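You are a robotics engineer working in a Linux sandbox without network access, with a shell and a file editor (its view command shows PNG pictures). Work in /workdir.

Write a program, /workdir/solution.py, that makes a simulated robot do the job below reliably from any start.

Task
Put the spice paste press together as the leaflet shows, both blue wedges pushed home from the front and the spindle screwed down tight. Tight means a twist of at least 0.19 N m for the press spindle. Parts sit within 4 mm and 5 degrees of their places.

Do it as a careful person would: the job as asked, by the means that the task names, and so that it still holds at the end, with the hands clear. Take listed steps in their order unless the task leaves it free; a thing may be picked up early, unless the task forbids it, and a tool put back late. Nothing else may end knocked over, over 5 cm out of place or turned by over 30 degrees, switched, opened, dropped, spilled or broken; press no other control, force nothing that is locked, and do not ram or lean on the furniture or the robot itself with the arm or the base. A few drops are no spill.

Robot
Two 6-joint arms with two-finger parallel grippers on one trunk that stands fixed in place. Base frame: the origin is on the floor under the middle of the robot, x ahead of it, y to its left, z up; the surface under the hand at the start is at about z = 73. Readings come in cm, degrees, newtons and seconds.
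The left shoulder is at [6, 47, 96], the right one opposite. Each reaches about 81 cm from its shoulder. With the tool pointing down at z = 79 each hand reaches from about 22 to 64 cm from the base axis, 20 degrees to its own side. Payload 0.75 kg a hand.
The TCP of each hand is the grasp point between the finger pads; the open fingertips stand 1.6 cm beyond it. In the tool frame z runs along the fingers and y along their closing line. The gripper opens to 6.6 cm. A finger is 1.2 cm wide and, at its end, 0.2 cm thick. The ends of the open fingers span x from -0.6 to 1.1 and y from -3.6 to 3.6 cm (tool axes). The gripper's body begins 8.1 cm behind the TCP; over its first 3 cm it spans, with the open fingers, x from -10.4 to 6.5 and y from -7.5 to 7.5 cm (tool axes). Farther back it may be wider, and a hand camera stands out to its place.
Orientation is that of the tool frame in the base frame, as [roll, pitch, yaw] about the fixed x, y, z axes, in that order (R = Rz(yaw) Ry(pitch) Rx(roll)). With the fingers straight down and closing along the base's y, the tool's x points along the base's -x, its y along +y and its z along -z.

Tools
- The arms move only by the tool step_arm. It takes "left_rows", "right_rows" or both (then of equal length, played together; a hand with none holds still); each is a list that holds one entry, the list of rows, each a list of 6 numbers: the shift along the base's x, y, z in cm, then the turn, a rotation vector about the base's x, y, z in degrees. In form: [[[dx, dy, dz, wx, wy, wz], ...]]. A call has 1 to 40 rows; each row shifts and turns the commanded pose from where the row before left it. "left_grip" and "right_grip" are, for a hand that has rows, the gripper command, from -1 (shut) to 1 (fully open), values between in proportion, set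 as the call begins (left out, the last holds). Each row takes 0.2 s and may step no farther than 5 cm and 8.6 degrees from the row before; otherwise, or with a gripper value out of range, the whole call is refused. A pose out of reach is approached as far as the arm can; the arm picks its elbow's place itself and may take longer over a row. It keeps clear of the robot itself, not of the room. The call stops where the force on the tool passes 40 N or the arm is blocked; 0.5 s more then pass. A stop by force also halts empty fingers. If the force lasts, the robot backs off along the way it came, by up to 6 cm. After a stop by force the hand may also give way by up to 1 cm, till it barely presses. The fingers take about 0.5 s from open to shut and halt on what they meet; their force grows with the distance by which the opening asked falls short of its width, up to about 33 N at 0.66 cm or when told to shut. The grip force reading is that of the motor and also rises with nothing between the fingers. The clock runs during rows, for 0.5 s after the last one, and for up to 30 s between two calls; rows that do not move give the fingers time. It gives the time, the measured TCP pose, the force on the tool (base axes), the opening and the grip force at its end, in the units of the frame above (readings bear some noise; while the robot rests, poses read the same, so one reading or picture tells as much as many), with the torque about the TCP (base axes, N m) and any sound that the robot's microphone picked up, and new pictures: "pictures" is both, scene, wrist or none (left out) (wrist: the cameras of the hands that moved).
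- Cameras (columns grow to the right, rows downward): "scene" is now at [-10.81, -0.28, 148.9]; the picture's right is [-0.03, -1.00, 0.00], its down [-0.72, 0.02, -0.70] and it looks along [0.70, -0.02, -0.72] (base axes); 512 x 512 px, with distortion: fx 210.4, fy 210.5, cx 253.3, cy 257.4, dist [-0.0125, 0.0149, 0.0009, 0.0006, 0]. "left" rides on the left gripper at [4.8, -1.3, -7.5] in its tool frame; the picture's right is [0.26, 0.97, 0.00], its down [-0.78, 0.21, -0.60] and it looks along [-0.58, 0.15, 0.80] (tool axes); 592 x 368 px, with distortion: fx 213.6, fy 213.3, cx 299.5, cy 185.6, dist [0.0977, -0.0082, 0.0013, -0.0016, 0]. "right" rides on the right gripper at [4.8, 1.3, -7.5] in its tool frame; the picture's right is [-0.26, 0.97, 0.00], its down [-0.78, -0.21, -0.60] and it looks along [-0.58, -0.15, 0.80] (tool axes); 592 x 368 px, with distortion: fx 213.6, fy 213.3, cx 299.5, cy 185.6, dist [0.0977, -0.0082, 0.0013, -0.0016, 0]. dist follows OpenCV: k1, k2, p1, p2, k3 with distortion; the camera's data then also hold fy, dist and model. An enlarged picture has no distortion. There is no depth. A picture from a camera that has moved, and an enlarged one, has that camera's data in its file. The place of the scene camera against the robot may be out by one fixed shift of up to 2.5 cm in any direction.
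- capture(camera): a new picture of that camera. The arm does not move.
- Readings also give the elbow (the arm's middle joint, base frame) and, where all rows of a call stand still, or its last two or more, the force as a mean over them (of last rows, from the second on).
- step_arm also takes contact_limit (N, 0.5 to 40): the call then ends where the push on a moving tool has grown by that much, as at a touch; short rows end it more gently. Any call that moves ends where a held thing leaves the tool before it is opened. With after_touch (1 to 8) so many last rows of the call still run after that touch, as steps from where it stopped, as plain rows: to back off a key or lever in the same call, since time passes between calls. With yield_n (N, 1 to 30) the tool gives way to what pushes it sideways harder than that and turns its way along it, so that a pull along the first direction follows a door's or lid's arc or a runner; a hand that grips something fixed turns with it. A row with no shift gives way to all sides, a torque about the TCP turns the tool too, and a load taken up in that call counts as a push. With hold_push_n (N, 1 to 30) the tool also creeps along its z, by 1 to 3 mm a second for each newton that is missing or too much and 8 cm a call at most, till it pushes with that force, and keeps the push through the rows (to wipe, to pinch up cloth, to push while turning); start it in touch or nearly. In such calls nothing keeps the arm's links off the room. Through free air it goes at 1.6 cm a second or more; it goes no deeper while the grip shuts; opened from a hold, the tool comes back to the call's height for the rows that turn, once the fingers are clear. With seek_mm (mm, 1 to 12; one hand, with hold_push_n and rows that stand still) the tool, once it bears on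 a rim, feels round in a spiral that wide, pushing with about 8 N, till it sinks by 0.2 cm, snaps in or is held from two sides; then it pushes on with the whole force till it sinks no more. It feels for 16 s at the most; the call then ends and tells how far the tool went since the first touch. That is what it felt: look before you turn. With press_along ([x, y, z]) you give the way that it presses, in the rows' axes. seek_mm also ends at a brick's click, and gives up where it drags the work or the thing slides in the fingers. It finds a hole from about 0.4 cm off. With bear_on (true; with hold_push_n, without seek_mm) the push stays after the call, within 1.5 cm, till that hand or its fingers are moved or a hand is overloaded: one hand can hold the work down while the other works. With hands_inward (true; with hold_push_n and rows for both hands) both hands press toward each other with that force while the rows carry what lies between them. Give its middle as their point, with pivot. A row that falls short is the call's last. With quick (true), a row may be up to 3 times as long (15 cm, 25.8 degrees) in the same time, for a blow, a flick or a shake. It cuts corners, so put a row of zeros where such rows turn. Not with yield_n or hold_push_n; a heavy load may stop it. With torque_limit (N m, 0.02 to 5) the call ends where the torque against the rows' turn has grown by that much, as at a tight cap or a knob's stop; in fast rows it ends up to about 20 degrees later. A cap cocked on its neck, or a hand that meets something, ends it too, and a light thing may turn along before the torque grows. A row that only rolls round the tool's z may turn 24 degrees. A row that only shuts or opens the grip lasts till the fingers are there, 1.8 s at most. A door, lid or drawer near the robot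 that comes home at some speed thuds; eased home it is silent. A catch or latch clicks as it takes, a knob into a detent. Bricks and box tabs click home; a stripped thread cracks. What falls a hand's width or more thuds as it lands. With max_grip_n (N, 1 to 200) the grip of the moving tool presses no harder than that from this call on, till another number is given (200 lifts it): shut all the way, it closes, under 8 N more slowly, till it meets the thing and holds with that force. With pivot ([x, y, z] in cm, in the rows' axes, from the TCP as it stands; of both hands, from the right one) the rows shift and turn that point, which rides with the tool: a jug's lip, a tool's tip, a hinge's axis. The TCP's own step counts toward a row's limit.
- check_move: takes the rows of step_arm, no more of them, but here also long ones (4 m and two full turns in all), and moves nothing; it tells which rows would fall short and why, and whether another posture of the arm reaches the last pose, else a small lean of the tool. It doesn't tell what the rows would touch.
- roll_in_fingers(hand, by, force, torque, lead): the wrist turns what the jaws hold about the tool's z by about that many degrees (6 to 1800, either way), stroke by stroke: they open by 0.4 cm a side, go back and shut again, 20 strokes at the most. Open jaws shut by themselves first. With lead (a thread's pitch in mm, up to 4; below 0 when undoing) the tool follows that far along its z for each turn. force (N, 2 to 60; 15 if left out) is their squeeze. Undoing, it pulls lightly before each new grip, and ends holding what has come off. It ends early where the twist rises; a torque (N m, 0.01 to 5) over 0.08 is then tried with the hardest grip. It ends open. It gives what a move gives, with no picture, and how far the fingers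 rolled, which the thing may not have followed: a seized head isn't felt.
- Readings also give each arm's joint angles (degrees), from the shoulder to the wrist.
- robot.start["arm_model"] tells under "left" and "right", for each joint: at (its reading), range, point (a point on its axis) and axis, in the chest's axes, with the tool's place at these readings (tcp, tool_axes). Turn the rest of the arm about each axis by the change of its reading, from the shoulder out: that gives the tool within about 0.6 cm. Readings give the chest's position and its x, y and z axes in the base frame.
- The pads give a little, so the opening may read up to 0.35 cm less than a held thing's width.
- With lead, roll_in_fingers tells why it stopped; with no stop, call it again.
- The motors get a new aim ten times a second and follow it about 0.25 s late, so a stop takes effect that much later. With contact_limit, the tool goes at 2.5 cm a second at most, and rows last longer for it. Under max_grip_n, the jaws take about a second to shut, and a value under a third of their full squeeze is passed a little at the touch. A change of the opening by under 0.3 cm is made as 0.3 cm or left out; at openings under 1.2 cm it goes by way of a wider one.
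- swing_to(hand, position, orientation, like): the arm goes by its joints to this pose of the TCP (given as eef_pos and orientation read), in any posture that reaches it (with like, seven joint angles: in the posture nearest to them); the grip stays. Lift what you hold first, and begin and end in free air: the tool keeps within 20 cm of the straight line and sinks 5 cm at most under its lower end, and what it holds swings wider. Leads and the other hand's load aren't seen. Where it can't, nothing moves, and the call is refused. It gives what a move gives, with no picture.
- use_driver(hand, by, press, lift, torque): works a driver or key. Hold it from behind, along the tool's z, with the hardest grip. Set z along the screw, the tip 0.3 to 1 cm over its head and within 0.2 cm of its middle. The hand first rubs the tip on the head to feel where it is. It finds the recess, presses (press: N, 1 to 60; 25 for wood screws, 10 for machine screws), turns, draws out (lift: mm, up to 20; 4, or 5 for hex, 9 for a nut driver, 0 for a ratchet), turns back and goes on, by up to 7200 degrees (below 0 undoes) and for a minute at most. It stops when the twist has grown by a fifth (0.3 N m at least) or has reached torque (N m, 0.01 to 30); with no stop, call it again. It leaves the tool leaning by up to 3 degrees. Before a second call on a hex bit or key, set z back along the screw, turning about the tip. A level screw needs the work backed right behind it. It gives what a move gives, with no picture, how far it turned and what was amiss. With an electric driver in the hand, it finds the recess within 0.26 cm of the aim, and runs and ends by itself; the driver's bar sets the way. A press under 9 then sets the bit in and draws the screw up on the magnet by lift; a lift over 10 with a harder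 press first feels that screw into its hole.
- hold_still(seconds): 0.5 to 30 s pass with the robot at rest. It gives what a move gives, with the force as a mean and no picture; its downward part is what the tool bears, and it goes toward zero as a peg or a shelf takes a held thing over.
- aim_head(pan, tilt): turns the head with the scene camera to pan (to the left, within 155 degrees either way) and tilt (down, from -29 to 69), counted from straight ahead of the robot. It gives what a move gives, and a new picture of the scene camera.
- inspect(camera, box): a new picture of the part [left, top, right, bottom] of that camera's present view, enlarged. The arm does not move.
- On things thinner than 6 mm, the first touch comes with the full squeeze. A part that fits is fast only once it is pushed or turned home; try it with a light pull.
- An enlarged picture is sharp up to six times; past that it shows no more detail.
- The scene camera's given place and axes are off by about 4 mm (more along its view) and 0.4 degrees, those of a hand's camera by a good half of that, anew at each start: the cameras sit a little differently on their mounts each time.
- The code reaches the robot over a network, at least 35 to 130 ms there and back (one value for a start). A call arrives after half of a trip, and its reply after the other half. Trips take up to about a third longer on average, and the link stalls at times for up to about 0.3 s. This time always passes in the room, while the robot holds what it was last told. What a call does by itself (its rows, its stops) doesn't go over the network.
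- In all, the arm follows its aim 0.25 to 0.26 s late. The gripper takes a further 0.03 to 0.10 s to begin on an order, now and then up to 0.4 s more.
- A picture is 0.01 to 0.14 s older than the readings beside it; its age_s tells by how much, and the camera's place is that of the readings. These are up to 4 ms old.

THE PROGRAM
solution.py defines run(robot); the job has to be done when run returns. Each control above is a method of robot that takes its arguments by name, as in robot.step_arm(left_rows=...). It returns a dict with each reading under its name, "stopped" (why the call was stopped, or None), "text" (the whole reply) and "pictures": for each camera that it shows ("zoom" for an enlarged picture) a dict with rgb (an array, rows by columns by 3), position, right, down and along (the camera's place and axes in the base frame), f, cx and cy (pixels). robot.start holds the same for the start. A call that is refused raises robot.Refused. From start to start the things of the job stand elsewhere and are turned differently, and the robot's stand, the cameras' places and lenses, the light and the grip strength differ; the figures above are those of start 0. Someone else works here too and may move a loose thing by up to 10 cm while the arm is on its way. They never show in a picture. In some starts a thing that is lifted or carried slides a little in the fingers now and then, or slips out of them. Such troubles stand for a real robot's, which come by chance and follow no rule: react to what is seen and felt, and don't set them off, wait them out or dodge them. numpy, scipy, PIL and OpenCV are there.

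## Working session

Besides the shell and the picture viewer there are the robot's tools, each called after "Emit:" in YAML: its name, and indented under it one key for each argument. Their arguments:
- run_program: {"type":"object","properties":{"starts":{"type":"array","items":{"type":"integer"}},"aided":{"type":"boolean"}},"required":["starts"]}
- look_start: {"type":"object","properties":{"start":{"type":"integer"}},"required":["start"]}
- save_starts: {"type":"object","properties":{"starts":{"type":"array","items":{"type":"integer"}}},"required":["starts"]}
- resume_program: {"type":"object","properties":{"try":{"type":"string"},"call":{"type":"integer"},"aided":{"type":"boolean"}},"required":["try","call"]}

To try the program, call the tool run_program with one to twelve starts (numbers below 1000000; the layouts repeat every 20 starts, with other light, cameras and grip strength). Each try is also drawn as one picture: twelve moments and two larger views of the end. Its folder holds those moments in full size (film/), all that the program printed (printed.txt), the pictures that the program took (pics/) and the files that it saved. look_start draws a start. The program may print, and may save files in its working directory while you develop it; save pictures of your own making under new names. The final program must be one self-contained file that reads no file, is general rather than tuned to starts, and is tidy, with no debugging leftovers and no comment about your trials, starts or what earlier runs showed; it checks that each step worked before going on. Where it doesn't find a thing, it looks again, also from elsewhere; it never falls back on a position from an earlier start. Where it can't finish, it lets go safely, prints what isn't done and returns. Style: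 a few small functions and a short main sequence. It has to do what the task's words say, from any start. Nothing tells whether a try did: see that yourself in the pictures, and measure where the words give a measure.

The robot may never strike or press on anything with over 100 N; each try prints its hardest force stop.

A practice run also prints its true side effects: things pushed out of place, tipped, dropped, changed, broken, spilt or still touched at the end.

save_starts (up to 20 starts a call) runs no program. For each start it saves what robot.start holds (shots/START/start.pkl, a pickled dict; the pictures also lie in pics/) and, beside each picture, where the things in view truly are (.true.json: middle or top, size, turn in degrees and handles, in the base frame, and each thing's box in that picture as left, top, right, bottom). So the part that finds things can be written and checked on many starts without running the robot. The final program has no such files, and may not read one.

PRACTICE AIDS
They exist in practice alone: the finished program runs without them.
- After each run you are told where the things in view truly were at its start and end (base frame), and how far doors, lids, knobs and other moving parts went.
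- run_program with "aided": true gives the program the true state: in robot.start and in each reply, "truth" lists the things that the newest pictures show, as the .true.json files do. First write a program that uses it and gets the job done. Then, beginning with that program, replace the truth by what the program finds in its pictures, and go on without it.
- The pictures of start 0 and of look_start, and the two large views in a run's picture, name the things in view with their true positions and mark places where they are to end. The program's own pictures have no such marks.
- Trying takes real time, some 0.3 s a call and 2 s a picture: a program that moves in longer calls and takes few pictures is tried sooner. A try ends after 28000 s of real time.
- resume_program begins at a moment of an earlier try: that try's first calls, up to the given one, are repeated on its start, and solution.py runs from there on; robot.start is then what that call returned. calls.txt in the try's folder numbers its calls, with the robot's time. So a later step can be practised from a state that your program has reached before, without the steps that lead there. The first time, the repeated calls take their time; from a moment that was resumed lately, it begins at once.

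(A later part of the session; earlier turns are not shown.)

```bash
cd /workdir; cat src/a_geom.py src/b_models.py
```

```text
import itertools
from contextlib import suppress
from functools import cache

import cv2
import numpy as np
from scipy.linalg import block_diag
from scipy.spatial import ConvexHull
from scipy.spatial.transform import Rotation


class Failed(Exception):
    """A step could not be done."""


class Lost(Failed):
    """Things are not as they were taken to be."""


# ---------------------------------------------------------------- poses (4 x 4, cm and degrees)

X, Y, Z = np.eye(3)


def pose(shift=(0, 0, 0), turn=(0, 0, 0)):
    T = np.eye(4)
    T[:3, :3] = cv2.Rodrigues(np.radians(np.array(turn, float)))[0]
    T[:3, 3] = shift
    return T


def at(x=0.0, y=0.0, z=0.0):
    return pose((x, y, z))


def rot(x=0.0, y=0.0, z=0.0):
    return pose(turn=(x, y, z))


def inv(T):
    return np.linalg.inv(T)


def apply(T, points):
    return np.asarray(points, float) @ T[:3, :3].T + T[:3, 3]


def twist(T):
    """The shift and the rotation vector of a pose."""
    return np.r_[T[:3, 3], Rotation.from_matrix(T[:3, :3]).as_rotvec(degrees=True)]


def step_between(A, B):
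    """The shift and the turn, in the base's axes, that lead from pose A to pose B."""
    return np.r_[B[:3, 3] - A[:3, 3], twist(B @ inv(A))[3:]]


def stepped(T, step):
    """Pose T shifted, and turned about its own origin, in the base's axes."""
    moved = pose(turn=step[3:]) @ T
    moved[:3, 3] = T[:3, 3] + step[:3]
    return moved


def distance(A, B):
    """How far two poses differ, in cm; ten degrees count as one cm."""
    return norm(norm(step_between(A, B).reshape(2, 3)) * (1, 0.1))


def yaw_of(T):
    return np.degrees(np.arctan2(T[1, 0] - T[0, 1], T[0, 0] + T[1, 1]))


def tilt_of(T):
    return np.degrees(np.arccos(np.clip(T[2, 2], -1, 1)))


def spread(*sigmas):
    """The covariance of a twist whose six numbers vary independently."""
    return np.diag(np.maximum(sigmas, 1e-4) ** 2)


def norm(v):
    return np.linalg.norm(v, axis=-1)


def unit(v):
    return v / (norm(v)[..., None] + 1e-12)


# ---------------------------------------------------------------- shapes

class Solid:
    """A convex piece of a part. Its edges are rounded by the given radius."""

    def __init__(self, corners, colour=None, radius=0.0):
        self.corners, self.colour, self.radius = np.array(corners, float), colour, radius
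        hull = ConvexHull(self.corners)
        self.planes = hull.equations[np.unique(hull.equations.round(4) + 0.0, axis=0, return_index=True)[1]]
        self.edges = []
        for face, neighbours in enumerate(hull.neighbors):
            for k, other in enumerate(neighbours):
                n1, n2 = hull.equations[face, :3], hull.equations[other, :3]
                if face < other and n1 @ n2 < 0.9999:
                    self.edges.append((*np.delete(hull.simplices[face], k), n1, n2))


def span(a):
    return (-a, a) if np.isscalar(a) else a


def corners(x, y, z):
    """Corners of a box; each side is a range, or a half width about zero."""
    return list(itertools.product(span(x), span(y), span(z)))


def box(x, y, z, colour=None, radius=0.0):
    return Solid(corners(x, y, z), colour, radius)


def loft(sections, colour=None):
    """The hull of level rectangles, each given by its two sides and its height."""
    return Solid([c for x, y, z in sections for c in corners(x, y, [z])], colour)


def drum(r, z, colour=None, radius=0.0, x=0.0, y=0.0, sides=20):
    a = np.arange(sides) * 2 * np.pi / sides
    return Solid([(x + r * np.cos(t), y + r * np.sin(t), h) for t in a for h in z], colour, radius)


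def mirrored(solids, axis):
    flip = np.where(np.arange(3) == "xyz".index(axis), -1, 1)
    return solids + [Solid(s.corners * flip, s.colour, s.radius) for s in solids]


class Shape:
    """A union of solids, with points sampled along the edges that show on it."""

    def __init__(self, solids, pitch=0.25):
        self.solids = solids
        self.planes = np.vstack([s.planes for s in solids])
        self.first = np.cumsum([0] + [len(s.planes) for s in solids[:-1]])
        self.corners = np.vstack([s.corners for s in solids])
        self.middle = (self.corners.min(0) + self.corners.max(0)) / 2
        self.size = norm(self.corners - self.middle).max()
        rows = []
        for k, s in enumerate(solids):
            for i, j, n1, n2 in s.edges:
                a, b = s.corners[i], s.corners[j]
                count = max(1, int(norm(b - a) / pitch))
                for t in (np.arange(count) + 0.5) / count:
                    rows.append([*(a + t * (b - a)), *unit(b - a), *n1, *n2, k, i, j, t])
        rows = np.array(rows).reshape(-1, 16)
        beside = unit(np.cross(rows[:, 3:6], rows[:, 6:9]))
        around = [rows[:, :3] + 0.02 * (np.cos(a) * rows[:, 6:9] + np.sin(a) * beside)
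                  for a in np.arange(0.1, 2 * np.pi, np.pi / 16)]
        filled = sum(self.contains(p) for p in around) / 32
        bend = np.arccos(np.clip((rows[:, 6:9] * rows[:, 9:12]).sum(1), -1, 1)) / (2 * np.pi)
        convex, hollow = abs(filled - 0.5 + bend) < 0.04, (filled > 0.6) & (filled < 0.9)
        rows, self.hollow = rows[convex | hollow], hollow[convex | hollow]
        self.points, self.along, self.n1, self.n2 = np.split(rows[:, :12], 4, axis=1)
        self.radius = np.array([solids[int(k)].radius for k in rows[:, 12]])
        self.colour = np.array([solids[int(k)].colour for k in rows[:, 12]])
        self.source = rows[:, 12:]
        samples = np.vstack([[s.corners.mean(0) for s in solids], self.corners, self.points])
        self.probes = samples[np.unique(samples // 0.6, axis=0, return_index=True)[1]]

    def distance(self, points):
        """How far points lie outside the shape, at least; below zero inside."""
        heights = points @ self.planes[:, :3].T + self.planes[:, 3]
        return np.maximum.reduceat(heights, self.first, axis=1).min(1)

    def contains(self, points):
        return self.distance(points) < 0

    def hides(self, eye, points, margin=0.0):
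        """Which points the shape, grown by the margin, hides from the eye."""
        rays = points - eye
        near = norm(np.cross(unit(rays), self.middle - eye)) < self.size + 2 * margin
        slope = rays[near] @ self.planes[:, :3].T
        with np.errstate(divide="ignore", invalid="ignore"):
            t = (margin - self.planes[:, :3] @ eye - self.planes[:, 3]) / slope
        enter = np.maximum.reduceat(np.where(slope < 0, t, 0), self.first, axis=1)
        leave = np.minimum.reduceat(np.where(slope >= 0, t, 1), self.first, axis=1)
        near[near] = (np.maximum(enter, 0) < np.minimum(leave, 1)).any(1)
        return near


class Body:
    """A thing, hand or camera, with its pose relative to what carries it."""

    def __init__(self, name, shape=None, local=np.eye(4), parent=None, margin=-0.02):
        self.name, self.shape, self.local, self.parent, self.margin = name, shape, local, parent, margin

    @property
    def world(self):
        return self.parent.world @ self.local if self.parent else self.local

    def put(self, world, parent=None):
        self.parent = parent
        self.local = inv(parent.world) @ world if parent else world

    def rides_on(self, other):
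        return self is other or (self.parent is not None and self.parent.rides_on(other))


def clearance(shapes, bodies):
    """The least gap, up to 3 cm, between shapes at their poses and the bodies."""
    gap = 3.0
    for (shape, T), body in itertools.product(shapes, bodies):
        across = inv(body.world) @ T
        if body.shape.distance(apply(across, [shape.middle]))[0] < shape.size + gap:
            gap = min(gap, body.shape.distance(apply(across, shape.probes)).min(),
                      shape.distance(apply(inv(across), body.shape.probes)).min())
    return gap


# ---------------------------------------------------------------- the press and the hands
# Each part is drawn as it sits in the press: x to the back, y to the left, origin under its middle.

def base_shape():
    def cleat(x, y):
        return loft([(x, y, 3.4), (x, y, 3.95), (np.add(x, (0.2, -0.2)), np.add(y, (0.2, -0.2)), 4.43)], "brass")

    post = [box(1.3, (8.9, 11.1), (3.1, 11.2), "mahogany", 0.1),
            box(0.8, (9.1, 10.9), (11.2, 13.12), "mahogany"),
            box(0.8, (9.1, 9.55), (13.12, 14.02), "mahogany"),
            box(0.8, (10.45, 10.9), (13.12, 14.02), "mahogany"),
            loft([(0.8, (9.1, 10.9), 14.02), (0.8, (9.1, 10.9), 14.7), (0.53, (9.33, 10.67), 15.4)], "mahogany")]
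    cleats = mirrored([cleat((5.3, 6.08), (4.53, 6.5)), cleat((2.73, 4.7), (7.6, 8.38))], "x")
    return Shape([box(7, 12, (0, 3.1), "mahogany", 0.3), box(6.6, 8.7, (3.1, 3.4), "black")]
                 + mirrored(post + cleats, "y"))


def frame_shape():
    sections = ((0.26, 0), (0.26, 3.13), (0.35, 3.4))
    cheeks = [loft([((4.4, 4.8), (slot, 7.1), z) for slot, z in sections], "pine"),
              loft([((slot, 4.4), (6.7, 7.1), z) for slot, z in sections], "pine")]
    return Shape(mirrored([box((4.8, 5.2), 7.5, (0, 3.4), "pine")], "x")
                 + mirrored([box(4.8, (7.1, 7.5), (0, 3.4), "pine")] + mirrored(cheeks, "x"), "y"))


def long_shape():
    return Shape(mirrored([box(0.2, (0.26, 7.05), (0, 3.4), "steel")], "y") + [box(0.2, 0.26, (0, 1.7), "steel")])


def short_shape():
    return Shape(mirrored([box((0.26, 4.75), 0.2, (0, 3.4), "steel")], "x") + [box(0.26, 0.2, (1.7, 3.4), "steel")])


def block_shape(colour):
    return Shape([box(2.0, 3.15, (0, 2.18), colour), box(0.6, 1.6, (2.18, 4.58), colour, 0.12)])


def plate_shape():
    prongs = mirrored(mirrored([box((1.43, 2.4), (8.75, 10.8), (0, 0.7), "steel")], "x"), "y")
    return Shape([box(3.3, 8.75, (0, 0.7), "steel"), drum(1.3, (0.7, 2.28), "brass")] + prongs)


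def beam_shape():
    end = [box(2, (10.98, 12.2), (0, 1.98), "mahogany")] + mirrored([box((0.89, 2), (9.01, 10.98), (0, 1.98), "mahogany")], "x")
    return Shape([box(2, 9.01, (0, 1.98), "mahogany"), drum(1.3, (1.98, 2.3), "brass")] + mirrored(end, "y"))


def wedge_shape():
    shaft = [c for x, y in ((-0.9, 0.35), (2.15, 0.35), (2.9, 0.18)) for c in corners([x], y, (0, 0.7))]
    return Shape([box((-2.9, -0.9), 0.7, (0, 1.9), "blue", 0.1), Solid(shaft, "blue")])


def spindle_shape():
    lobes = [drum(0.78, (4.6, 6.2), "black", 0.15, 1.63 * np.sin(a), 1.63 * np.cos(a), 12)
             for a in np.arange(6) * np.pi / 3]
    return Shape([drum(2.08, (4.6, 6.2), "black", 0.15, sides=24), drum(0.55, (0, 3), "steel"),
                  drum(1.1, (3, 3.4), "steel"), drum(0.55, (3.4, 4.6), "steel")] + lobes)


PAD, TIPS = 0.35, 1.8                                   # the pads' middle along the tool's x, and their ends along its z


def finger_shape(side):
    """A finger: its end, drawn closely, and the rest."""
    end = (corners((-0.19, 0.84), (0, side * 0.08), [TIPS]) + corners((-1.25, 1.86), [side * 0.28], [-1.5])
           + corners((-0.85, 1.47), [side * 1.55], [-1.5]))
    rest = (((-1.25, 1.86), 1.55, -1.5), ((-1.9, 2.8), 2.3, -3.8), ((-2.1, 3.1), 2.5, -4.8), ((-1.6, 2.6), 2.5, -7))
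    return Shape([Solid(end), loft([(x, (side * 0.28, side * thick), z) for x, thick, z in rest])])


def hand_shape(camera_y):
    """The gripper without its fingers: rail, motor, wrist, camera and the housing opposite the camera."""
    return Shape([box((-2, 2.4), 7.3, (-9.6, -7)), box((-3.8, 2), 2.4, (-14, -8.8)), box(3.2, 3.2, (-23, -14)),
                  box((4.1, 6.4), (camera_y - 1.1, camera_y + 1.1), (-9.3, -7.1)),
                  box((-11.5, -3.8), 2.4, (-14, -9.6))], pitch=0.6)


AT_REST = spread(0.1, 0.1, 0, 0, 0, 0.6)                # how far a thing may be off since the last look


def tool_poses(grips, back=0.0):
    """Every way to take the grips, each a point for the pads, the axis they close along, and the width.
    Gives the tool's poses, so far back along the fingers, with the widths."""
    holds = []
    for (point, axis, width), sign, lean in itertools.product(grips, (1, -1), np.arange(-180, 180, 7.5)):
        y, z = sign * axis, apply(rot(*axis * lean), X if axis[2] else -Z)
        G = at(*point)
        G[:3, :3] = np.c_[np.cross(y, z), y, z]
        holds.append((G @ at(-PAD, 0, -back), width))
    return holds


class Thing(Body):
    """Something on the table. Its turns about z are those that leave it looking the same."""

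    def __init__(self, name, shape, turns=(0, 180), grips=(), raised=0.0):
        super().__init__(name, shape)
        self.turns, self.holds, self.upright, self.doubt = turns, tool_poses(grips), at(z=raised), AT_REST


class Part(Thing):
    """A part that goes to its seat on its host. It comes from the way out; at the entry, that far
    out, it first meets its guides. Its play is how far it may sit off the seat. Rough holds serve
    only to bring it into a better position."""

    way_out, leeway = Z, 0.45                           # it counts as home within the leeway

    def __init__(self, name, shape, host, seat, entry, play=(0.06, 0.06, 0.03, 0.15, 0.15, 0.5), rough=(), **more):
        super().__init__(name, shape, **more)
        self.host, self.seat, self.entry, self.play = host, at(*seat), entry, play
        self.rough_holds, self.stands_alone = [*self.holds, *rough], self.upright[2, 3] == 0
        self.origin, self.held_roughly = None, False    # where it was picked up, and how

    def rests(self):
        """About the ways it may lie or lean after a fall, over the origin. Broad parts do not turn over."""
        broad = np.ptp(self.shape.corners, axis=0)[:2].min() > 6
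        angles = (12, 25) if broad else (12, 25, 60, 90, 120, 150, 180)
        rests = [rot()] + [rot(*axis * angle * sign) for axis in (X, Y) for angle in angles
                           for sign in ((1,) if 180 in self.turns else (1, -1))]
        rests = [at(*-apply(R, self.shape.middle)[:2], -apply(R, self.shape.corners)[:, 2].min()) @ R for R in rests]
        return [self.upright] + [T for T in rests if apply(T, self.shape.middle)[2] < 4]

    def goal(self, gap=0.0):
        """The pose so far before the seat."""
        return self.host.world @ self.seat @ at(*gap * self.way_out)

    def stations(self):
        """The poses that a hand has to reach with it."""
        return [self.goal(gap) for gap in (0, self.entry, self.entry + 3)]

    def lead_in(self, held_at):
        """The poses, from its seat, by which it goes into its guides when held at that point."""
        return [at(z=self.entry + 0.35), at(z=self.entry - 0.7)]


class Span(Part):
    """A part that reaches from one guide to another."""

    def lead_in(self, held_at):
        """The held end dips into its guide and is laid against it; then the other end follows."""
        half = self.shape.corners.max(0) * (1, 1, 0)
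        end = np.sign(held_at) * (half == half.max())
        dip = max(0.35, 0.05 * half.max())
        tilt = rot(*np.cross(Z, end) * np.degrees(dip / half.max()))
        steps = (0.35 + dip, -0.15, tilt), (-0.1, -0.15, tilt), (-0.1, 0.2, tilt), (-0.7, 0.15, rot())
        return [at(*Z * (self.entry + rise) + shift * end) @ turn for rise, shift, turn in steps]


class Wedge(Part):
    way_out, leeway = -X, 0.95

    def lead_in(self, held_at):
        """The tip, held low, is set on the beam and slides along it into the post."""
        tilt = at(x=2.9) @ rot(y=10) @ at(x=-2.9)
        return [at(-self.entry - gap, 0, rise) @ tilt for gap, rise in ((0.45, 0.35), (0.45, -0.35), (-0.75, -0.35))]


def press_parts():
    """The base, and the parts in the leaflet's order."""
    base = Thing("base", base_shape(), grips=[((0, y, z), axis, width) for y in (-10, 10) for z in (4.6, 5.3, 6, 6.7)
                                              for axis, width in ((Y, 2.2), (X, 2.6))])
    frame = Part("mould frame", frame_shape(), base, (0, 0, 3.4), 1.05,
                 grips=[((x, y, 3.2), X, 0.8) for x in (-4.8, 4.8) for y in (-2.5, 2.5)]
                 + [((x, y, 3.2), Y, 0.8) for x in (-2.2, 2.2) for y in (-7.1, 7.1)])
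    long = Span("long divider", long_shape(), frame, (0, 0, 0), 3.4, grips=[((0, y, 3.8), X, 0.4) for y in (-2.4, 2.4)],
                rough=tool_poses([((0, y, 1.7), Z, 3.4) for y in (-2.2, 2.2, -4.2, 4.2)], TIPS + 0.55))
    short = Span("short divider", short_shape(), frame, (0, 0, 0), 3.4, grips=[((x, 0, 3.8), Y, 0.4) for x in (-2.1, 2.1)],
                 rough=tool_poses([((x, 0, 1.7), Z, 3.4) for x in (-2.1, 2.1, -3.8, 3.8)], TIPS + 0.55))
    rough = tool_poses([((0, 0, 3.5), X, 1.2), ((0, 0, 3.5), Y, 3.2), ((0, 0, 1.1), X, 4.0)], 1.2)
    blocks = [Part(colour + " block", block_shape(colour), frame, (x, y, 0), 3.4, grips=[((0, 0, 4.6), X, 1.2)], rough=rough)
              for colour, y in (("red", 3.45), ("black", -3.45)) for x in (2.3, -2.3)]
    plate = Span("pressure plate", plate_shape(), base, (0, 0, 8.0), 3.2, grips=[((0, 0, 2.85), X, 2.6)],
                 rough=tool_poses([((0, 0, 2.85), Y, 2.6)]))
    beam = Part("beam", beam_shape(), base, (0, 0, 11.2), 4.2, grips=[((0, 0, 2.3), X, 4.0)],
                rough=tool_poses([((0, y, 1), axis, width) for y in (-4.5, 4.5) for axis, width in ((X, 4.0), (Z, 2.0))], 1.4))
    rough = tool_poses([((-1.9, 0, 1.3), X, 2.0), ((1.3, 0, 0.35), Y, 0.7), ((1.3, 0, 0.35), Z, 0.7)], 1.5)
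    wedges = [Wedge("wedge", wedge_shape(), base, (0.1, y, 13.2), 3.8, play=(0.4, 0.06, 0.03, 0.5, 0.3, 1.5),
                    turns=(0,), grips=[((-2, 0, 2.2), Y, 1.4)], rough=rough) for y in (-10, 10)]
    spindle = Part("spindle", spindle_shape(), beam, (0, 0, 0.45), 1.85, play=(0.06, 0.06, 0.3, 0.5, 0.5, 10),
                   turns=range(0, 360, 60), raised=1.0, grips=[((0, 0, 6.4), X, 4.2), ((0, 0, 6.4), Y, 4.8)],
                   rough=tool_poses([((0, 0, 1.4), Y, 1.1)], 0.6))
    return base, [frame, long, short, *blocks, plate, beam, *wedges, spindle]


def stands(parts):
    """The rails that the dividers stand in at first, and the spindle's holder."""
    def rails(x, y, axis):
        return mirrored([box(x, y, (0, 1.15), "oak", 0.1)], axis)

    solids = {"long divider": rails((0.22, 1.02), 5, "x"), "short divider": rails(3.5, (0.22, 1.02), "y"),
              "spindle": mirrored([box((0.6, 1.78), 1.78, (-1, 2.98), "oak")], "x")
              + mirrored([box(0.6, (0.6, 1.78), (-1, 2.98), "oak")], "y")}
    return [Body("stand", Shape(solids[part.name]), parent=part) for part in parts if part.name in solids]
```

```bash
cd /workdir; cat src/c_see.py src/d_arm.py
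```

```text
# ---------------------------------------------------------------- pictures and edge fitting

# Logarithms of red to green, blue to green and brightness, each against the table top's.
COLOURS = {"oak": [(0.37, -0.2, -0.1)], "pine": [(0.3, -0.19, 0.1)], "mahogany": [(0.48, -0.12, -0.73)],
           "black": [(0.2, 0.05, -1.1)], "red": [(0.89, -0.17, -0.77)], "blue": [(-0.14, 0.51, -0.28)],
           "steel": [(0.24, -0.01, -0.25), (0.31, -0.12, -0.3), (0.14, 0.11, 0.15)]}
GOOD = 0.47                                             # the agreement of a right fit is above this


def camera_pose(data):
    T = at(*data["position"])
    T[:3, :3] = Rotation.from_matrix(np.c_[data["right"], data["down"], data["along"]]).as_matrix()
    return T


def stitched(tiles):
    """One picture out of several enlargements from the same camera pose."""
    f = min(t["f"] for t in tiles)
    centres = np.array([(t["cx"], t["cy"]) for t in tiles]) * [[f / t["f"]] for t in tiles]
    sizes = np.array([t["rgb"].shape[1::-1] for t in tiles]) * [[f / t["f"]] for t in tiles]
    centre = centres.max(0)
    size = (centre - centres + sizes).max(0).astype(int)
    rgb = np.zeros((size[1], size[0], 3), np.uint8)
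    for t, own in zip(tiles, centres):
        cv2.warpAffine(t["rgb"], np.c_[np.eye(2) * f / t["f"], centre - own], size.tolist(), rgb,
                       borderMode=cv2.BORDER_TRANSPARENT)
    return {**tiles[0], "rgb": rgb, "f": f, "cx": centre[0], "cy": centre[1]}


def edge_strength(slope, brightness):
    return np.clip((slope / (brightness + 40) - 0.04) / 0.16, 0, 1)


def widened(image, reach):
    disc = cv2.getStructuringElement(cv2.MORPH_ELLIPSE, (2 * reach + 1,) * 2)
    return cv2.GaussianBlur(cv2.dilate(image, disc), (0, 0), 0.5 * reach)


class Picture:
    """A picture and the camera (a Body) that took it."""

    def __init__(self, data, camera):
        self.camera = camera
        self.rgb = cv2.GaussianBlur(data["rgb"].astype(np.float32), (0, 0), 0.7)
        self.focus = np.array([data["f"], data.get("fy", data["f"])])
        self.centre = np.array([data["cx"], data["cy"]])
        self.dist = data.get("dist", np.zeros(5))
        self.extent = np.array(self.rgb.shape[1::-1])

    def pixels(self, points):
        """Pixels of points that are given in the camera's frame."""
        xy = points[..., :2] / np.maximum(points[..., 2:], 0.5)
        if np.any(self.dist):
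            k1, k2, p1, p2, _ = self.dist
            x, y, r2 = xy[..., 0], xy[..., 1], np.minimum((xy ** 2).sum(-1), 4)
            radial = 1 + k1 * r2 + k2 * r2 ** 2
            xy = np.stack([x * radial + 2 * p1 * x * y + p2 * (r2 + 2 * x * x),
                           y * radial + 2 * p2 * x * y + p1 * (r2 + 2 * y * y)], -1)
        return xy * self.focus + self.centre

    def project(self, points):
        return self.pixels(apply(inv(self.camera.world), points))

    def shows(self, uv, border=3):
        return ((uv > border) & (uv < self.extent - 1 - border)).all(-1)

    def colours(self, uv):
        flat = uv.reshape(len(uv), -1, 2).astype(np.float32)
        found = cv2.remap(self.rgb, flat, None, cv2.INTER_LINEAR, borderMode=cv2.BORDER_REPLICATE)
        return found.reshape(*uv.shape[:-1], 3)

    def sample(self, image, uv, *layer):
        u, v = np.moveaxis(np.clip(uv + 0.5, 0, self.extent - 1).astype(np.int32), -1, 0)
        return image[(*layer, v, u)]

    def colour_map(self, name, table_colour):
        """How well each pixel fits the named colour, from 0 to 1."""
        r, g, b = np.moveaxis(np.log((self.rgb + 12) / (np.float32(table_colour) + 12)), 2, 0)
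        tints = np.stack([r - g, b - g, (r + g + b) / 3], -1)
        gap = np.min([norm((tints - tint) / (0.09, 0.08, 0.45)) for tint in COLOURS[name]], 0)
        fits = np.exp(-0.5 * gap ** 2).astype(np.float32)
        return cv2.GaussianBlur(cv2.morphologyEx(fits, cv2.MORPH_OPEN, np.ones((4, 4))), (0, 0), 2)

    def edge_maps(self, reach, known=()):
        """For each of six directions, how clear an edge across it lies within reach of each pixel.
        The known edges are left out."""
        gx, gy = (cv2.Sobel(self.rgb, -1, *order, scale=0.25) for order in ((1, 0), (0, 1)))
        slopes = np.float32([norm(np.cos(a) * gx + np.sin(a) * gy) for a in np.arange(6) * np.pi / 6])
        steepest = slopes.max(0) + 1e-6
        strength = edge_strength(steepest, self.rgb.mean(2))
        for uv in (uv for edges in known for uv in edges.uv):
            cv2.circle(strength, np.round(uv).astype(int).tolist(), 3, 0, -1)
        maps = np.array([widened(strength * (slope / steepest) ** 6, reach) for slope in slopes])
        return maps - 0.6 * maps.mean(0)

    def rate(self, maps, uv, normals, colour=None, outline=None):
        """How well each row of edge points lies on the edge maps, with the colour inside its outline
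        and not outside. Rare directions count more."""
        direction = np.round(np.arctan2(normals[:, 1], normals[:, 0]) * 6 / np.pi).astype(int) % 6
        weight = np.bincount(direction)[direction] ** -0.5
        score = self.sample(maps, uv, direction)
        if colour is not None:
            beside = np.float32(6 * normals)
            score = 0.6 * score + outline * (self.sample(colour, uv - beside) - 0.7 * self.sample(colour, uv + beside))
        return (score * self.shows(uv)) @ weight / weight.sum()


class Edges:
    """The edge points of a body that a picture should show, and the edges found beside them."""

    def __init__(self, picture, body, others=(), spacing=4.0, border=3):
        self.picture, self.body = picture, body
        shape, to_camera = body.shape, inv(picture.camera.world) @ body.world
        eye = inv(to_camera)[:3, 3]
        view = unit(eye - shape.points)
        facing = np.stack([(view * shape.n1).sum(1), (view * shape.n2).sum(1)])
        outline = (facing.prod(0) < 0) & ~shape.hollow
        sharp = ((shape.n1 * shape.n2).sum(1) < 0.85) & (shape.radius < 0.13)
        crease = sharp & np.where(shape.hollow, facing.max(0) > 0.1, facing.min(0) > 0.05)
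        seen = apply(to_camera, shape.points)
        index = np.flatnonzero((outline | crease) & (seen[:, 2] > 3) & picture.shows(picture.pixels(seen), border))
        probes = apply(body.world, shape.points[index] + 0.05 * view[index])
        for other in {body, *others} - {picture.camera.parent} if len(index) else ():
            back = inv(other.world)
            margin = -0.02 if other is body else other.margin
            shown = ~other.shape.hides(apply(back, picture.camera.world[:3, 3]), apply(back, probes), margin)
            index, probes = index[shown], probes[shown]
        inward = -(shape.n1 + shape.n2)[index]
        out = unit(np.cross(shape.along[index], view[index]))
        out *= np.where((out * inward).sum(1) > 0, -1, 1)[:, None]
        depth = inward / (1 + (shape.n1 * shape.n2).sum(1))[index, None]
        rounding = np.where(outline[index, None], depth + out, 0) * shape.radius[index, None]
        points = shape.points[index] + rounding
        uv, ahead, outside = (picture.pixels(apply(to_camera, points + d))
                              for d in (0, 0.01 * shape.along[index], 0.01 * out))
        normal = unit(ahead - uv) @ [[0, 1], [-1, 0]]
        normal *= np.sign((normal * (outside - uv)).sum(1))[:, None]
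        keep = np.unique(np.c_[uv // spacing, shape.source[index, :3]], axis=0, return_index=True)[1]
        keep = keep[norm(ahead - uv)[keep] > 0.002 * picture.focus[0] / seen[index[keep], 2]]
        self.index, self.points, self.uv, self.normal = index[keep], points[keep], uv[keep], normal[keep]
        self.bounds = outline[self.index] & (shape.colour[self.index] == shape.solids[0].colour)

    def search(self, width):
        """Finds the colour edges along each point's normal, with their strengths."""
        s = np.arange(-int(width) - 3, int(width) + 4.0)
        tangent = self.normal @ [[0, 1], [-1, 0]]
        line = self.uv[:, None] + s[:, None] * self.normal[:, None]
        profile = sum(self.picture.colours(line + k * tangent[:, None]) for k in (-2, -1, 0, 1, 2)) / 5
        slope = norm(profile[:, 2:] - profile[:, :-2])
        before, here, after = slope[:, :-2], slope[:, 1:-1], slope[:, 2:]
        peak = (here > before) & (here >= after) & self.picture.shows(line[:, 2:-2], 1)
        self.offsets = s[2:-2] + np.where(peak, 0.5 * (after - before) / (2 * here - before - after + 1e-6), 0)
        self.strength = peak * edge_strength(here, profile[:, 2:-2].mean(2))

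    def misses(self, blur):
        """How far the found edges lie from the points now, in pixels, and how much each counts."""
        uv = self.picture.project(apply(self.body.world, self.points))
        gap = self.offsets - ((uv - self.uv) * self.normal).sum(1)[:, None]
        weight = self.strength * np.exp(-0.5 * (gap / blur) ** 2)
        total = weight.sum(1) + 1e-9
        return (weight * gap).sum(1) / total, total / (total + 0.15)

    def slopes(self, frames):
        """How the points move along their normals for each cm and degree of each frame's own twist."""
        world = apply(self.body.world, self.points)
        uv = self.picture.project(world)
        grad = np.stack([((self.picture.project(world + 0.01 * axis) - uv) * self.normal).sum(1) / 0.01
                         for axis in np.eye(3)], 1)
        columns = np.zeros((len(world), len(frames), 6))
        for k, frame in enumerate(frames):
            sign = self.body.rides_on(frame) - self.picture.camera.rides_on(frame)
            if sign:
                own = sign * grad @ frame.world[:3, :3]
                columns[:, k] = np.c_[own, np.radians(np.cross(apply(inv(frame.world), world), own))]
        return columns.reshape(len(world), -1)


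def fit(pictures, bodies, free, others=(), blurs=(4.0, 2.0, 1.2, 0.8), expected=None):
    """Moves the free frames, each within its covariance about its expected pose, until the bodies'
    edges lie on those in the pictures. Gives the edges and the covariances that remain."""
    expected = {frame: frame.local for frame in free} | (expected or {})
    prior = block_diag(*(np.linalg.inv(cov) for cov in free.values()))
    for blur in blurs:
        found = [Edges(p, b, [*bodies, *others]) for p in pictures for b in bodies]
        found = [e for e in found if len(e.points)]
        for e in found:
            e.search(3 * blur)
            e.jacobian = e.slopes(free)
        for _ in range(5):
            A = prior
            b = -prior @ np.concatenate([twist(inv(expected[frame]) @ frame.local) for frame in free])
            for e in found:
                miss, weight = e.misses(blur)
                weighted = e.jacobian.T * weight / (1.5 * blur) ** 2
                A, b = A + weighted @ e.jacobian, b + weighted @ miss
            for frame, change in zip(free, np.linalg.solve(A, b).reshape(-1, 6)):
                frame.local = frame.local @ pose(change[:3], change[3:])
    cov = np.linalg.inv(A)
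    return found, {frame: cov[6 * k:6 * k + 6, 6 * k:6 * k + 6] for k, frame in enumerate(free)}


def agreement(found, bodies=None):
    """The share of the bodies' edge points that lie on an edge in the pictures; few points count less."""
    weights = [e.misses(0.8)[1] for e in found if bodies is None or e.body in bodies]
    return sum(w.sum() for w in weights) / (sum(map(len, weights)) + 6)


def plausible(found, bodies=None):
    """Whether the pictures agree with the bodies' poses, as far as they show enough to tell."""
    count = sum(len(e.points) for e in found if bodies is None or e.body in bodies)
    return agreement(found, bodies) + 14 / (count + 1) > GOOD


def likely_twists(picture, bodies, others, frame, cov, count):
    """Searches the frame's covariance for the twists that lay the bodies best on the picture's edges."""
    found = [Edges(picture, b, [*bodies, *others], spacing=7) for b in bodies]
    points = np.vstack([apply(inv(frame.world) @ e.body.world, e.points) for e in found])
    if len(points) < 10:
        return np.zeros((1, 6))
    few = slice(None, None, len(points) // 200 + 1)
    points, normals = points[few], np.vstack([e.normal for e in found])[few]
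    sign = -1 if picture.camera.rides_on(frame) else 1
    random, twists = np.random.default_rng(0), np.zeros((1, 6))
    for scale, reach in ((1.3, 9), (0.3, 4)):
        twists = np.vstack([twists, np.resize(twists, (3000, 6)) + scale * random.multivariate_normal(np.zeros(6), cov, 3000)])
        moved = points + sign * (twists[:, None, :3] + np.cross(np.radians(twists[:, None, 3:]), points))
        score = picture.rate(picture.edge_maps(reach), picture.project(apply(frame.world, moved)), normals)
        twists = twists[np.argsort(0.003 * (twists @ np.linalg.inv(cov) * twists).sum(1) - score)[:40]]
    return distinct(twists, lambda a, b: norm(a[:3] - b[:3]) + 0.2 * norm(a[3:] - b[3:]) > 0.8, count)


def best_fit(pictures, bodies, others, frame, cov, guesses=3):
    """Moves one frame, from wherever in its covariance it may be, to where the bodies fit best.
    Gives the edges."""
    expected, results = frame.local, []
    for change in likely_twists(pictures[0], bodies, others, frame, cov, guesses) if guesses else [np.zeros(6)]:
        frame.local = expected @ pose(change[:3], change[3:])
        found, _ = fit(pictures, bodies, {frame: cov}, others, (3, 1.5, 0.9), {frame: expected})
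        results.append((agreement(found), frame.local, found))
    _, frame.local, found = max(results, key=lambda r: r[0])
    return found


def likely_poses(clues, shape, attitudes, places, count):
    """The poses, out of the attitudes at the places, that lay the shape best on the clues:
    pictures, each with its edge maps and its colour map."""
    def rate(attitude, near, picture, maps, colour):
        e = Edges(picture, Body("trial", shape, at(*near.mean(0)) @ attitude), border=-np.inf)
        if len(e.points) < 10:
            return np.zeros(len(near))
        few, to_camera = slice(None, None, len(e.points) // 70 + 1), inv(picture.camera.world)
        seen = np.float32(apply(to_camera @ attitude, e.points[few])) + np.float32(near @ to_camera[:3, :3].T)[:, None]
        return picture.rate(maps, picture.pixels(seen), e.normal[few], colour, e.bounds[few])

    rated, tiles = [], np.unique((places[:, :2] - places[:, :2].min(0)) // 36, axis=0, return_inverse=True)[1].ravel()
    for tile, attitude in itertools.product(set(tiles), attitudes):
        near = places[tiles == tile]
        score = sum(rate(attitude, near, *clue) for clue in clues)
        rated += [(score[i], near[i], attitude) for i in np.argsort(-score)[:10]]
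    poses = [at(*place) @ attitude for _, place, attitude in sorted(rated, key=lambda r: -r[0])[:2000]]
    return distinct(poses, lambda A, B: norm(apply(A, shape.corners) - apply(B, shape.corners)).max() > 1.1, count)


def distinct(ranked, differ, count):
    chosen = []
    for item in ranked:
        if len(chosen) < count and all(differ(item, other) for other in chosen):
            chosen.append(item)
    return chosen


# ---------------------------------------------------------------- the arms

LINKS = ((0, 0, 0), (0, 0, 0), (5.955, 0, 30), (0, 0, 30), (0, 0, 0), (0, 0, 0))
AXES = np.array([Z, Y, Y, Z, Y, Z])
TOOL = 19.97                                            # from the wrist's centre to the TCP
LIMITS = np.array([(-170, -100, 24, -165, 12, -170), (170, 68, 170, 165, 122, 170)])
FRICTION = np.array([0.12, 1.25, 0.3, 0.12, 0.13, 0.1])  # how far each joint trails its command, in degrees
OPEN = 6.6
# What may be wrong in an arm's readings: each joint's zero, its sag under load, the arm's place against
# the scene camera, the camera's place on the hand, and a rest that holds only nearby.
ERRORS = np.r_[[1.3] * 6, [1.2] * 6, [1.3] * 3, [0.1] * 3, 0.25, 0.25, 0.25, 0.6, 0.6, 0.6]
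# What else keeps an arm from its command: an offset of the commanded pose, and each joint's sag.
OFFSET = np.r_[[0.5] * 3, [0.7] * 3, np.zeros(6)]
SAG = np.r_[np.zeros(6), 0.3, 1, 1, 0.7, 1, 0.5]


def senses(path):
    """Which way each joint turns along the path; zero where it is not worth a move."""
    way = path[-1] - path[0]
    return np.sign(way) * (abs(way) > np.maximum(0.15 * FRICTION, 0.05))


class Arm:
    """An arm's kinematics, its command, and what its camera has taught about its readings."""

    def __init__(self, side, start):
        self.side, self.held = side, None
        self.shoulder = np.add(start["chest position"], start["arm_model"][side]["point"][1])
        self.hand = Body(side + " hand", hand_shape(-1.3 if side == "left" else 1.3), margin=0.6)
        self.fingers = [Body("finger", finger_shape(s), parent=self.hand, margin=0.08) for s in (1, -1)]
        self.forearm = Body("forearm", Shape([box(3, 3, (-2, 32))], pitch=5), margin=1.0)
        self.grasp = Body("grasp", parent=self.hand)
        self.errors, self.cov = np.zeros(len(ERRORS)), np.diag(ERRORS ** 2)
        self.read(start)
        self.camera = Body("camera", local=inv(self.reported) @ camera_pose(start["pictures"][side]), parent=self.hand)
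        self.command, self.learnt_at = self.reported, self.joints
        self.trail, self.trail_cov = np.zeros(12), np.diag((OFFSET + SAG) ** 2)

    def read(self, reading):
        self.reported = at(*reading[self.side + "_eef_pos"])
        self.reported[:3, :3] = Rotation.from_euler("xyz", reading[self.side + "_orientation"], degrees=True).as_matrix()
        self.joints, self.width = self.inverse(self.reported), reading[self.side + "_width"]
        self.torque = -self.reported[:3, 2] @ reading[self.side + "_wrist_torque"]
        self.hand.local = self.reported @ self.correction(self.joints)
        self.forearm.local = self.hand.local @ inv(self.reported) @ self.links(self.joints)[2]
        for finger, sign in zip(self.fingers, (1, -1)):
            finger.local = at(y=sign * self.width / 2)

    def links(self, joints):
        """The frames of the six joints and of the tool."""
        frames = [at(*self.shoulder)]
        for link, axis, angle in zip(LINKS, AXES, joints):
            frames.append(frames[-1] @ pose(link, axis * angle))
        return np.array(frames[1:] + [frames[-1] @ at(z=TOOL)])

    def inverse(self, T):
        wrist = T[:3, 3] - TOOL * T[:3, 2] - self.shoulder
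        upper, fore, crook = norm(LINKS[2]), LINKS[3][2], np.arctan2(LINKS[2][0], LINKS[2][2])
        elbow = np.arccos(np.clip((wrist @ wrist - upper ** 2 - fore ** 2) / (2 * upper * fore), -1, 1))
        lean = np.arctan2(norm(wrist[:2]), wrist[2]) - np.arctan2(fore * np.sin(elbow), upper + fore * np.cos(elbow))
        arm = np.degrees([np.arctan2(wrist[1], wrist[0]), lean - crook, elbow + crook])
        R = (rot(z=arm[0]) @ rot(y=arm[1] + arm[2])).T @ T
        return np.r_[arm, np.degrees(np.arctan2([R[1, 2], norm(R[:2, 2]), R[2, 1]], [R[0, 2], R[2, 2], -R[2, 0]]))]

    def jacobian(self, joints):
        """How a degree of each joint moves the tool, in the base's axes."""
        frames = self.links(joints)
        axes = np.einsum("nij,nj->ni", frames[:6, :3, :3], AXES)
        return np.c_[np.radians(np.cross(axes, frames[6, :3, 3] - frames[:6, :3, 3])), axes].T

    def effects(self, joints):
        """How each of the errors moves the tool, in the tool's own axes."""
        J, R = self.jacobian(joints), self.links(joints)[6, :3, :3]
        turns = np.r_[R.T @ J[:3], R.T @ J[3:]]
        levers = (np.cross(J[3:].T, 10 * R[:, 2])[:, 2] - np.degrees(J[2])) / (40, 40, 30, 10, 10, 10)
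        return np.c_[turns, turns * levers, np.r_[R.T, np.zeros((3, 3))], np.eye(6, 3), np.eye(6)]

    def correction(self, joints):
        error = self.effects(joints) @ self.errors
        return pose(error[:3], error[3:])

    def pose_at(self, joints):
        return self.links(joints)[6] @ self.correction(joints)

    def joints_for(self, T):
        """The joints' readings that truly put the tool at T."""
        joints = self.inverse(T)
        for _ in range(2):
            joints = self.inverse(T @ inv(self.correction(joints)))
        return joints

    def slack(self, T):
        """How many degrees the joints stay within their limits with the tool at T."""
        for solve in (self.inverse, self.joints_for):
            joints = solve(T)
            slack = min((joints - LIMITS[0]).min(), (LIMITS[1] - joints).min())
            if slack < -12:
                break
        return slack

    def doubt(self):
        """The covariance of the hand's pose, grown with the way it has come since the last look."""
        kept = np.exp(-0.02 - norm(self.joints - self.learnt_at) / 60)
        scale = np.r_[np.ones(len(ERRORS) - 6), np.full(6, kept)]
        self.errors, self.learnt_at = self.errors * scale, self.joints
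        self.cov = self.cov * np.outer(scale, scale) + np.diag((1 - scale ** 2) * ERRORS ** 2)
        self.hand.local = self.reported @ self.correction(self.joints)
        H = self.effects(self.joints)
        return H @ self.cov @ H.T

    def learn(self, cov):
        """Takes over the hand's pose as a picture has shown it, with its covariance."""
        H = self.effects(self.joints)
        before = H @ self.cov @ H.T
        gain = self.cov @ H.T @ np.linalg.inv(before)
        self.errors = self.errors + gain @ (twist(inv(self.reported) @ self.hand.local) - H @ self.errors)
        self.cov = self.cov - gain @ (before - cov) @ gain.T

    def path_to(self, T, straight, count):
        """Joint angles from here to T, along a straight line or as the joints go."""
        if not straight:
            return np.linspace(self.joints, self.joints_for(T), count + 1)
        way = step_between(self.hand.world, T)
        return np.array([self.joints] + [self.joints_for(stepped(self.hand.world, way * (k + 1) / count)) for k in range(count)])

    def poses_to(self, T, straight, count):
        return [self.pose_at(joints) for joints in self.path_to(T, straight, count)]

    def rows(self, path, lift):
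        """The rows that lead the joints along the path, or so much higher; the first take up their friction."""
        ahead = self.trail[6:] + FRICTION * senses(path)
        poses = [at(z=lift) @ stepped(self.links(joints + ahead)[6], self.trail[:6]) for joints in path]
        lead_in, count = step_between(self.command, poses[0]), int(distance(self.command, poses[0]) / 0.7) + 1
        poses = [stepped(self.command, lead_in * k / count) for k in range(count)] + poses
        self.command = poses[-1]
        return [step_between(A, B).tolist() for A, B in itertools.pairwise(poses)]

    def learn_trail(self, path):
        """Learns how the arm trails its command from where it has ended after the path, in free air."""
        J, way = self.jacobian(self.joints), norm(path[-1] - path[0])
        H = np.c_[np.eye(6), J]
        cov = self.trail_cov + np.diag(OFFSET ** 2 * (0.002 + 0.0001 * way) + SAG ** 2 * (0.0025 + 0.0007 * way))
        noise = spread(*[0.08] * 6) + J @ spread(*FRICTION * np.where(senses(path), 0.15, 0.7)) @ J.T
        gain = cov @ H.T @ np.linalg.inv(H @ cov @ H.T + noise)
        self.trail = self.trail + gain @ step_between(self.reported, self.links(path[-1])[6])
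        self.trail_cov = cov - gain @ H @ cov

    def forget_command(self):
        """Takes the command to be where the robot has set it by itself, at the readings."""
        self.command, self.trail_cov = self.reported, self.trail_cov + np.diag(OFFSET ** 2)

    def shapes(self, T, width):
        """The gripper's shapes and their poses with the tool at T."""
        return [(self.hand.shape, T)] + [(f.shape, T @ at(y=s * width / 2)) for f, s in zip(self.fingers, (1, -1))]
```

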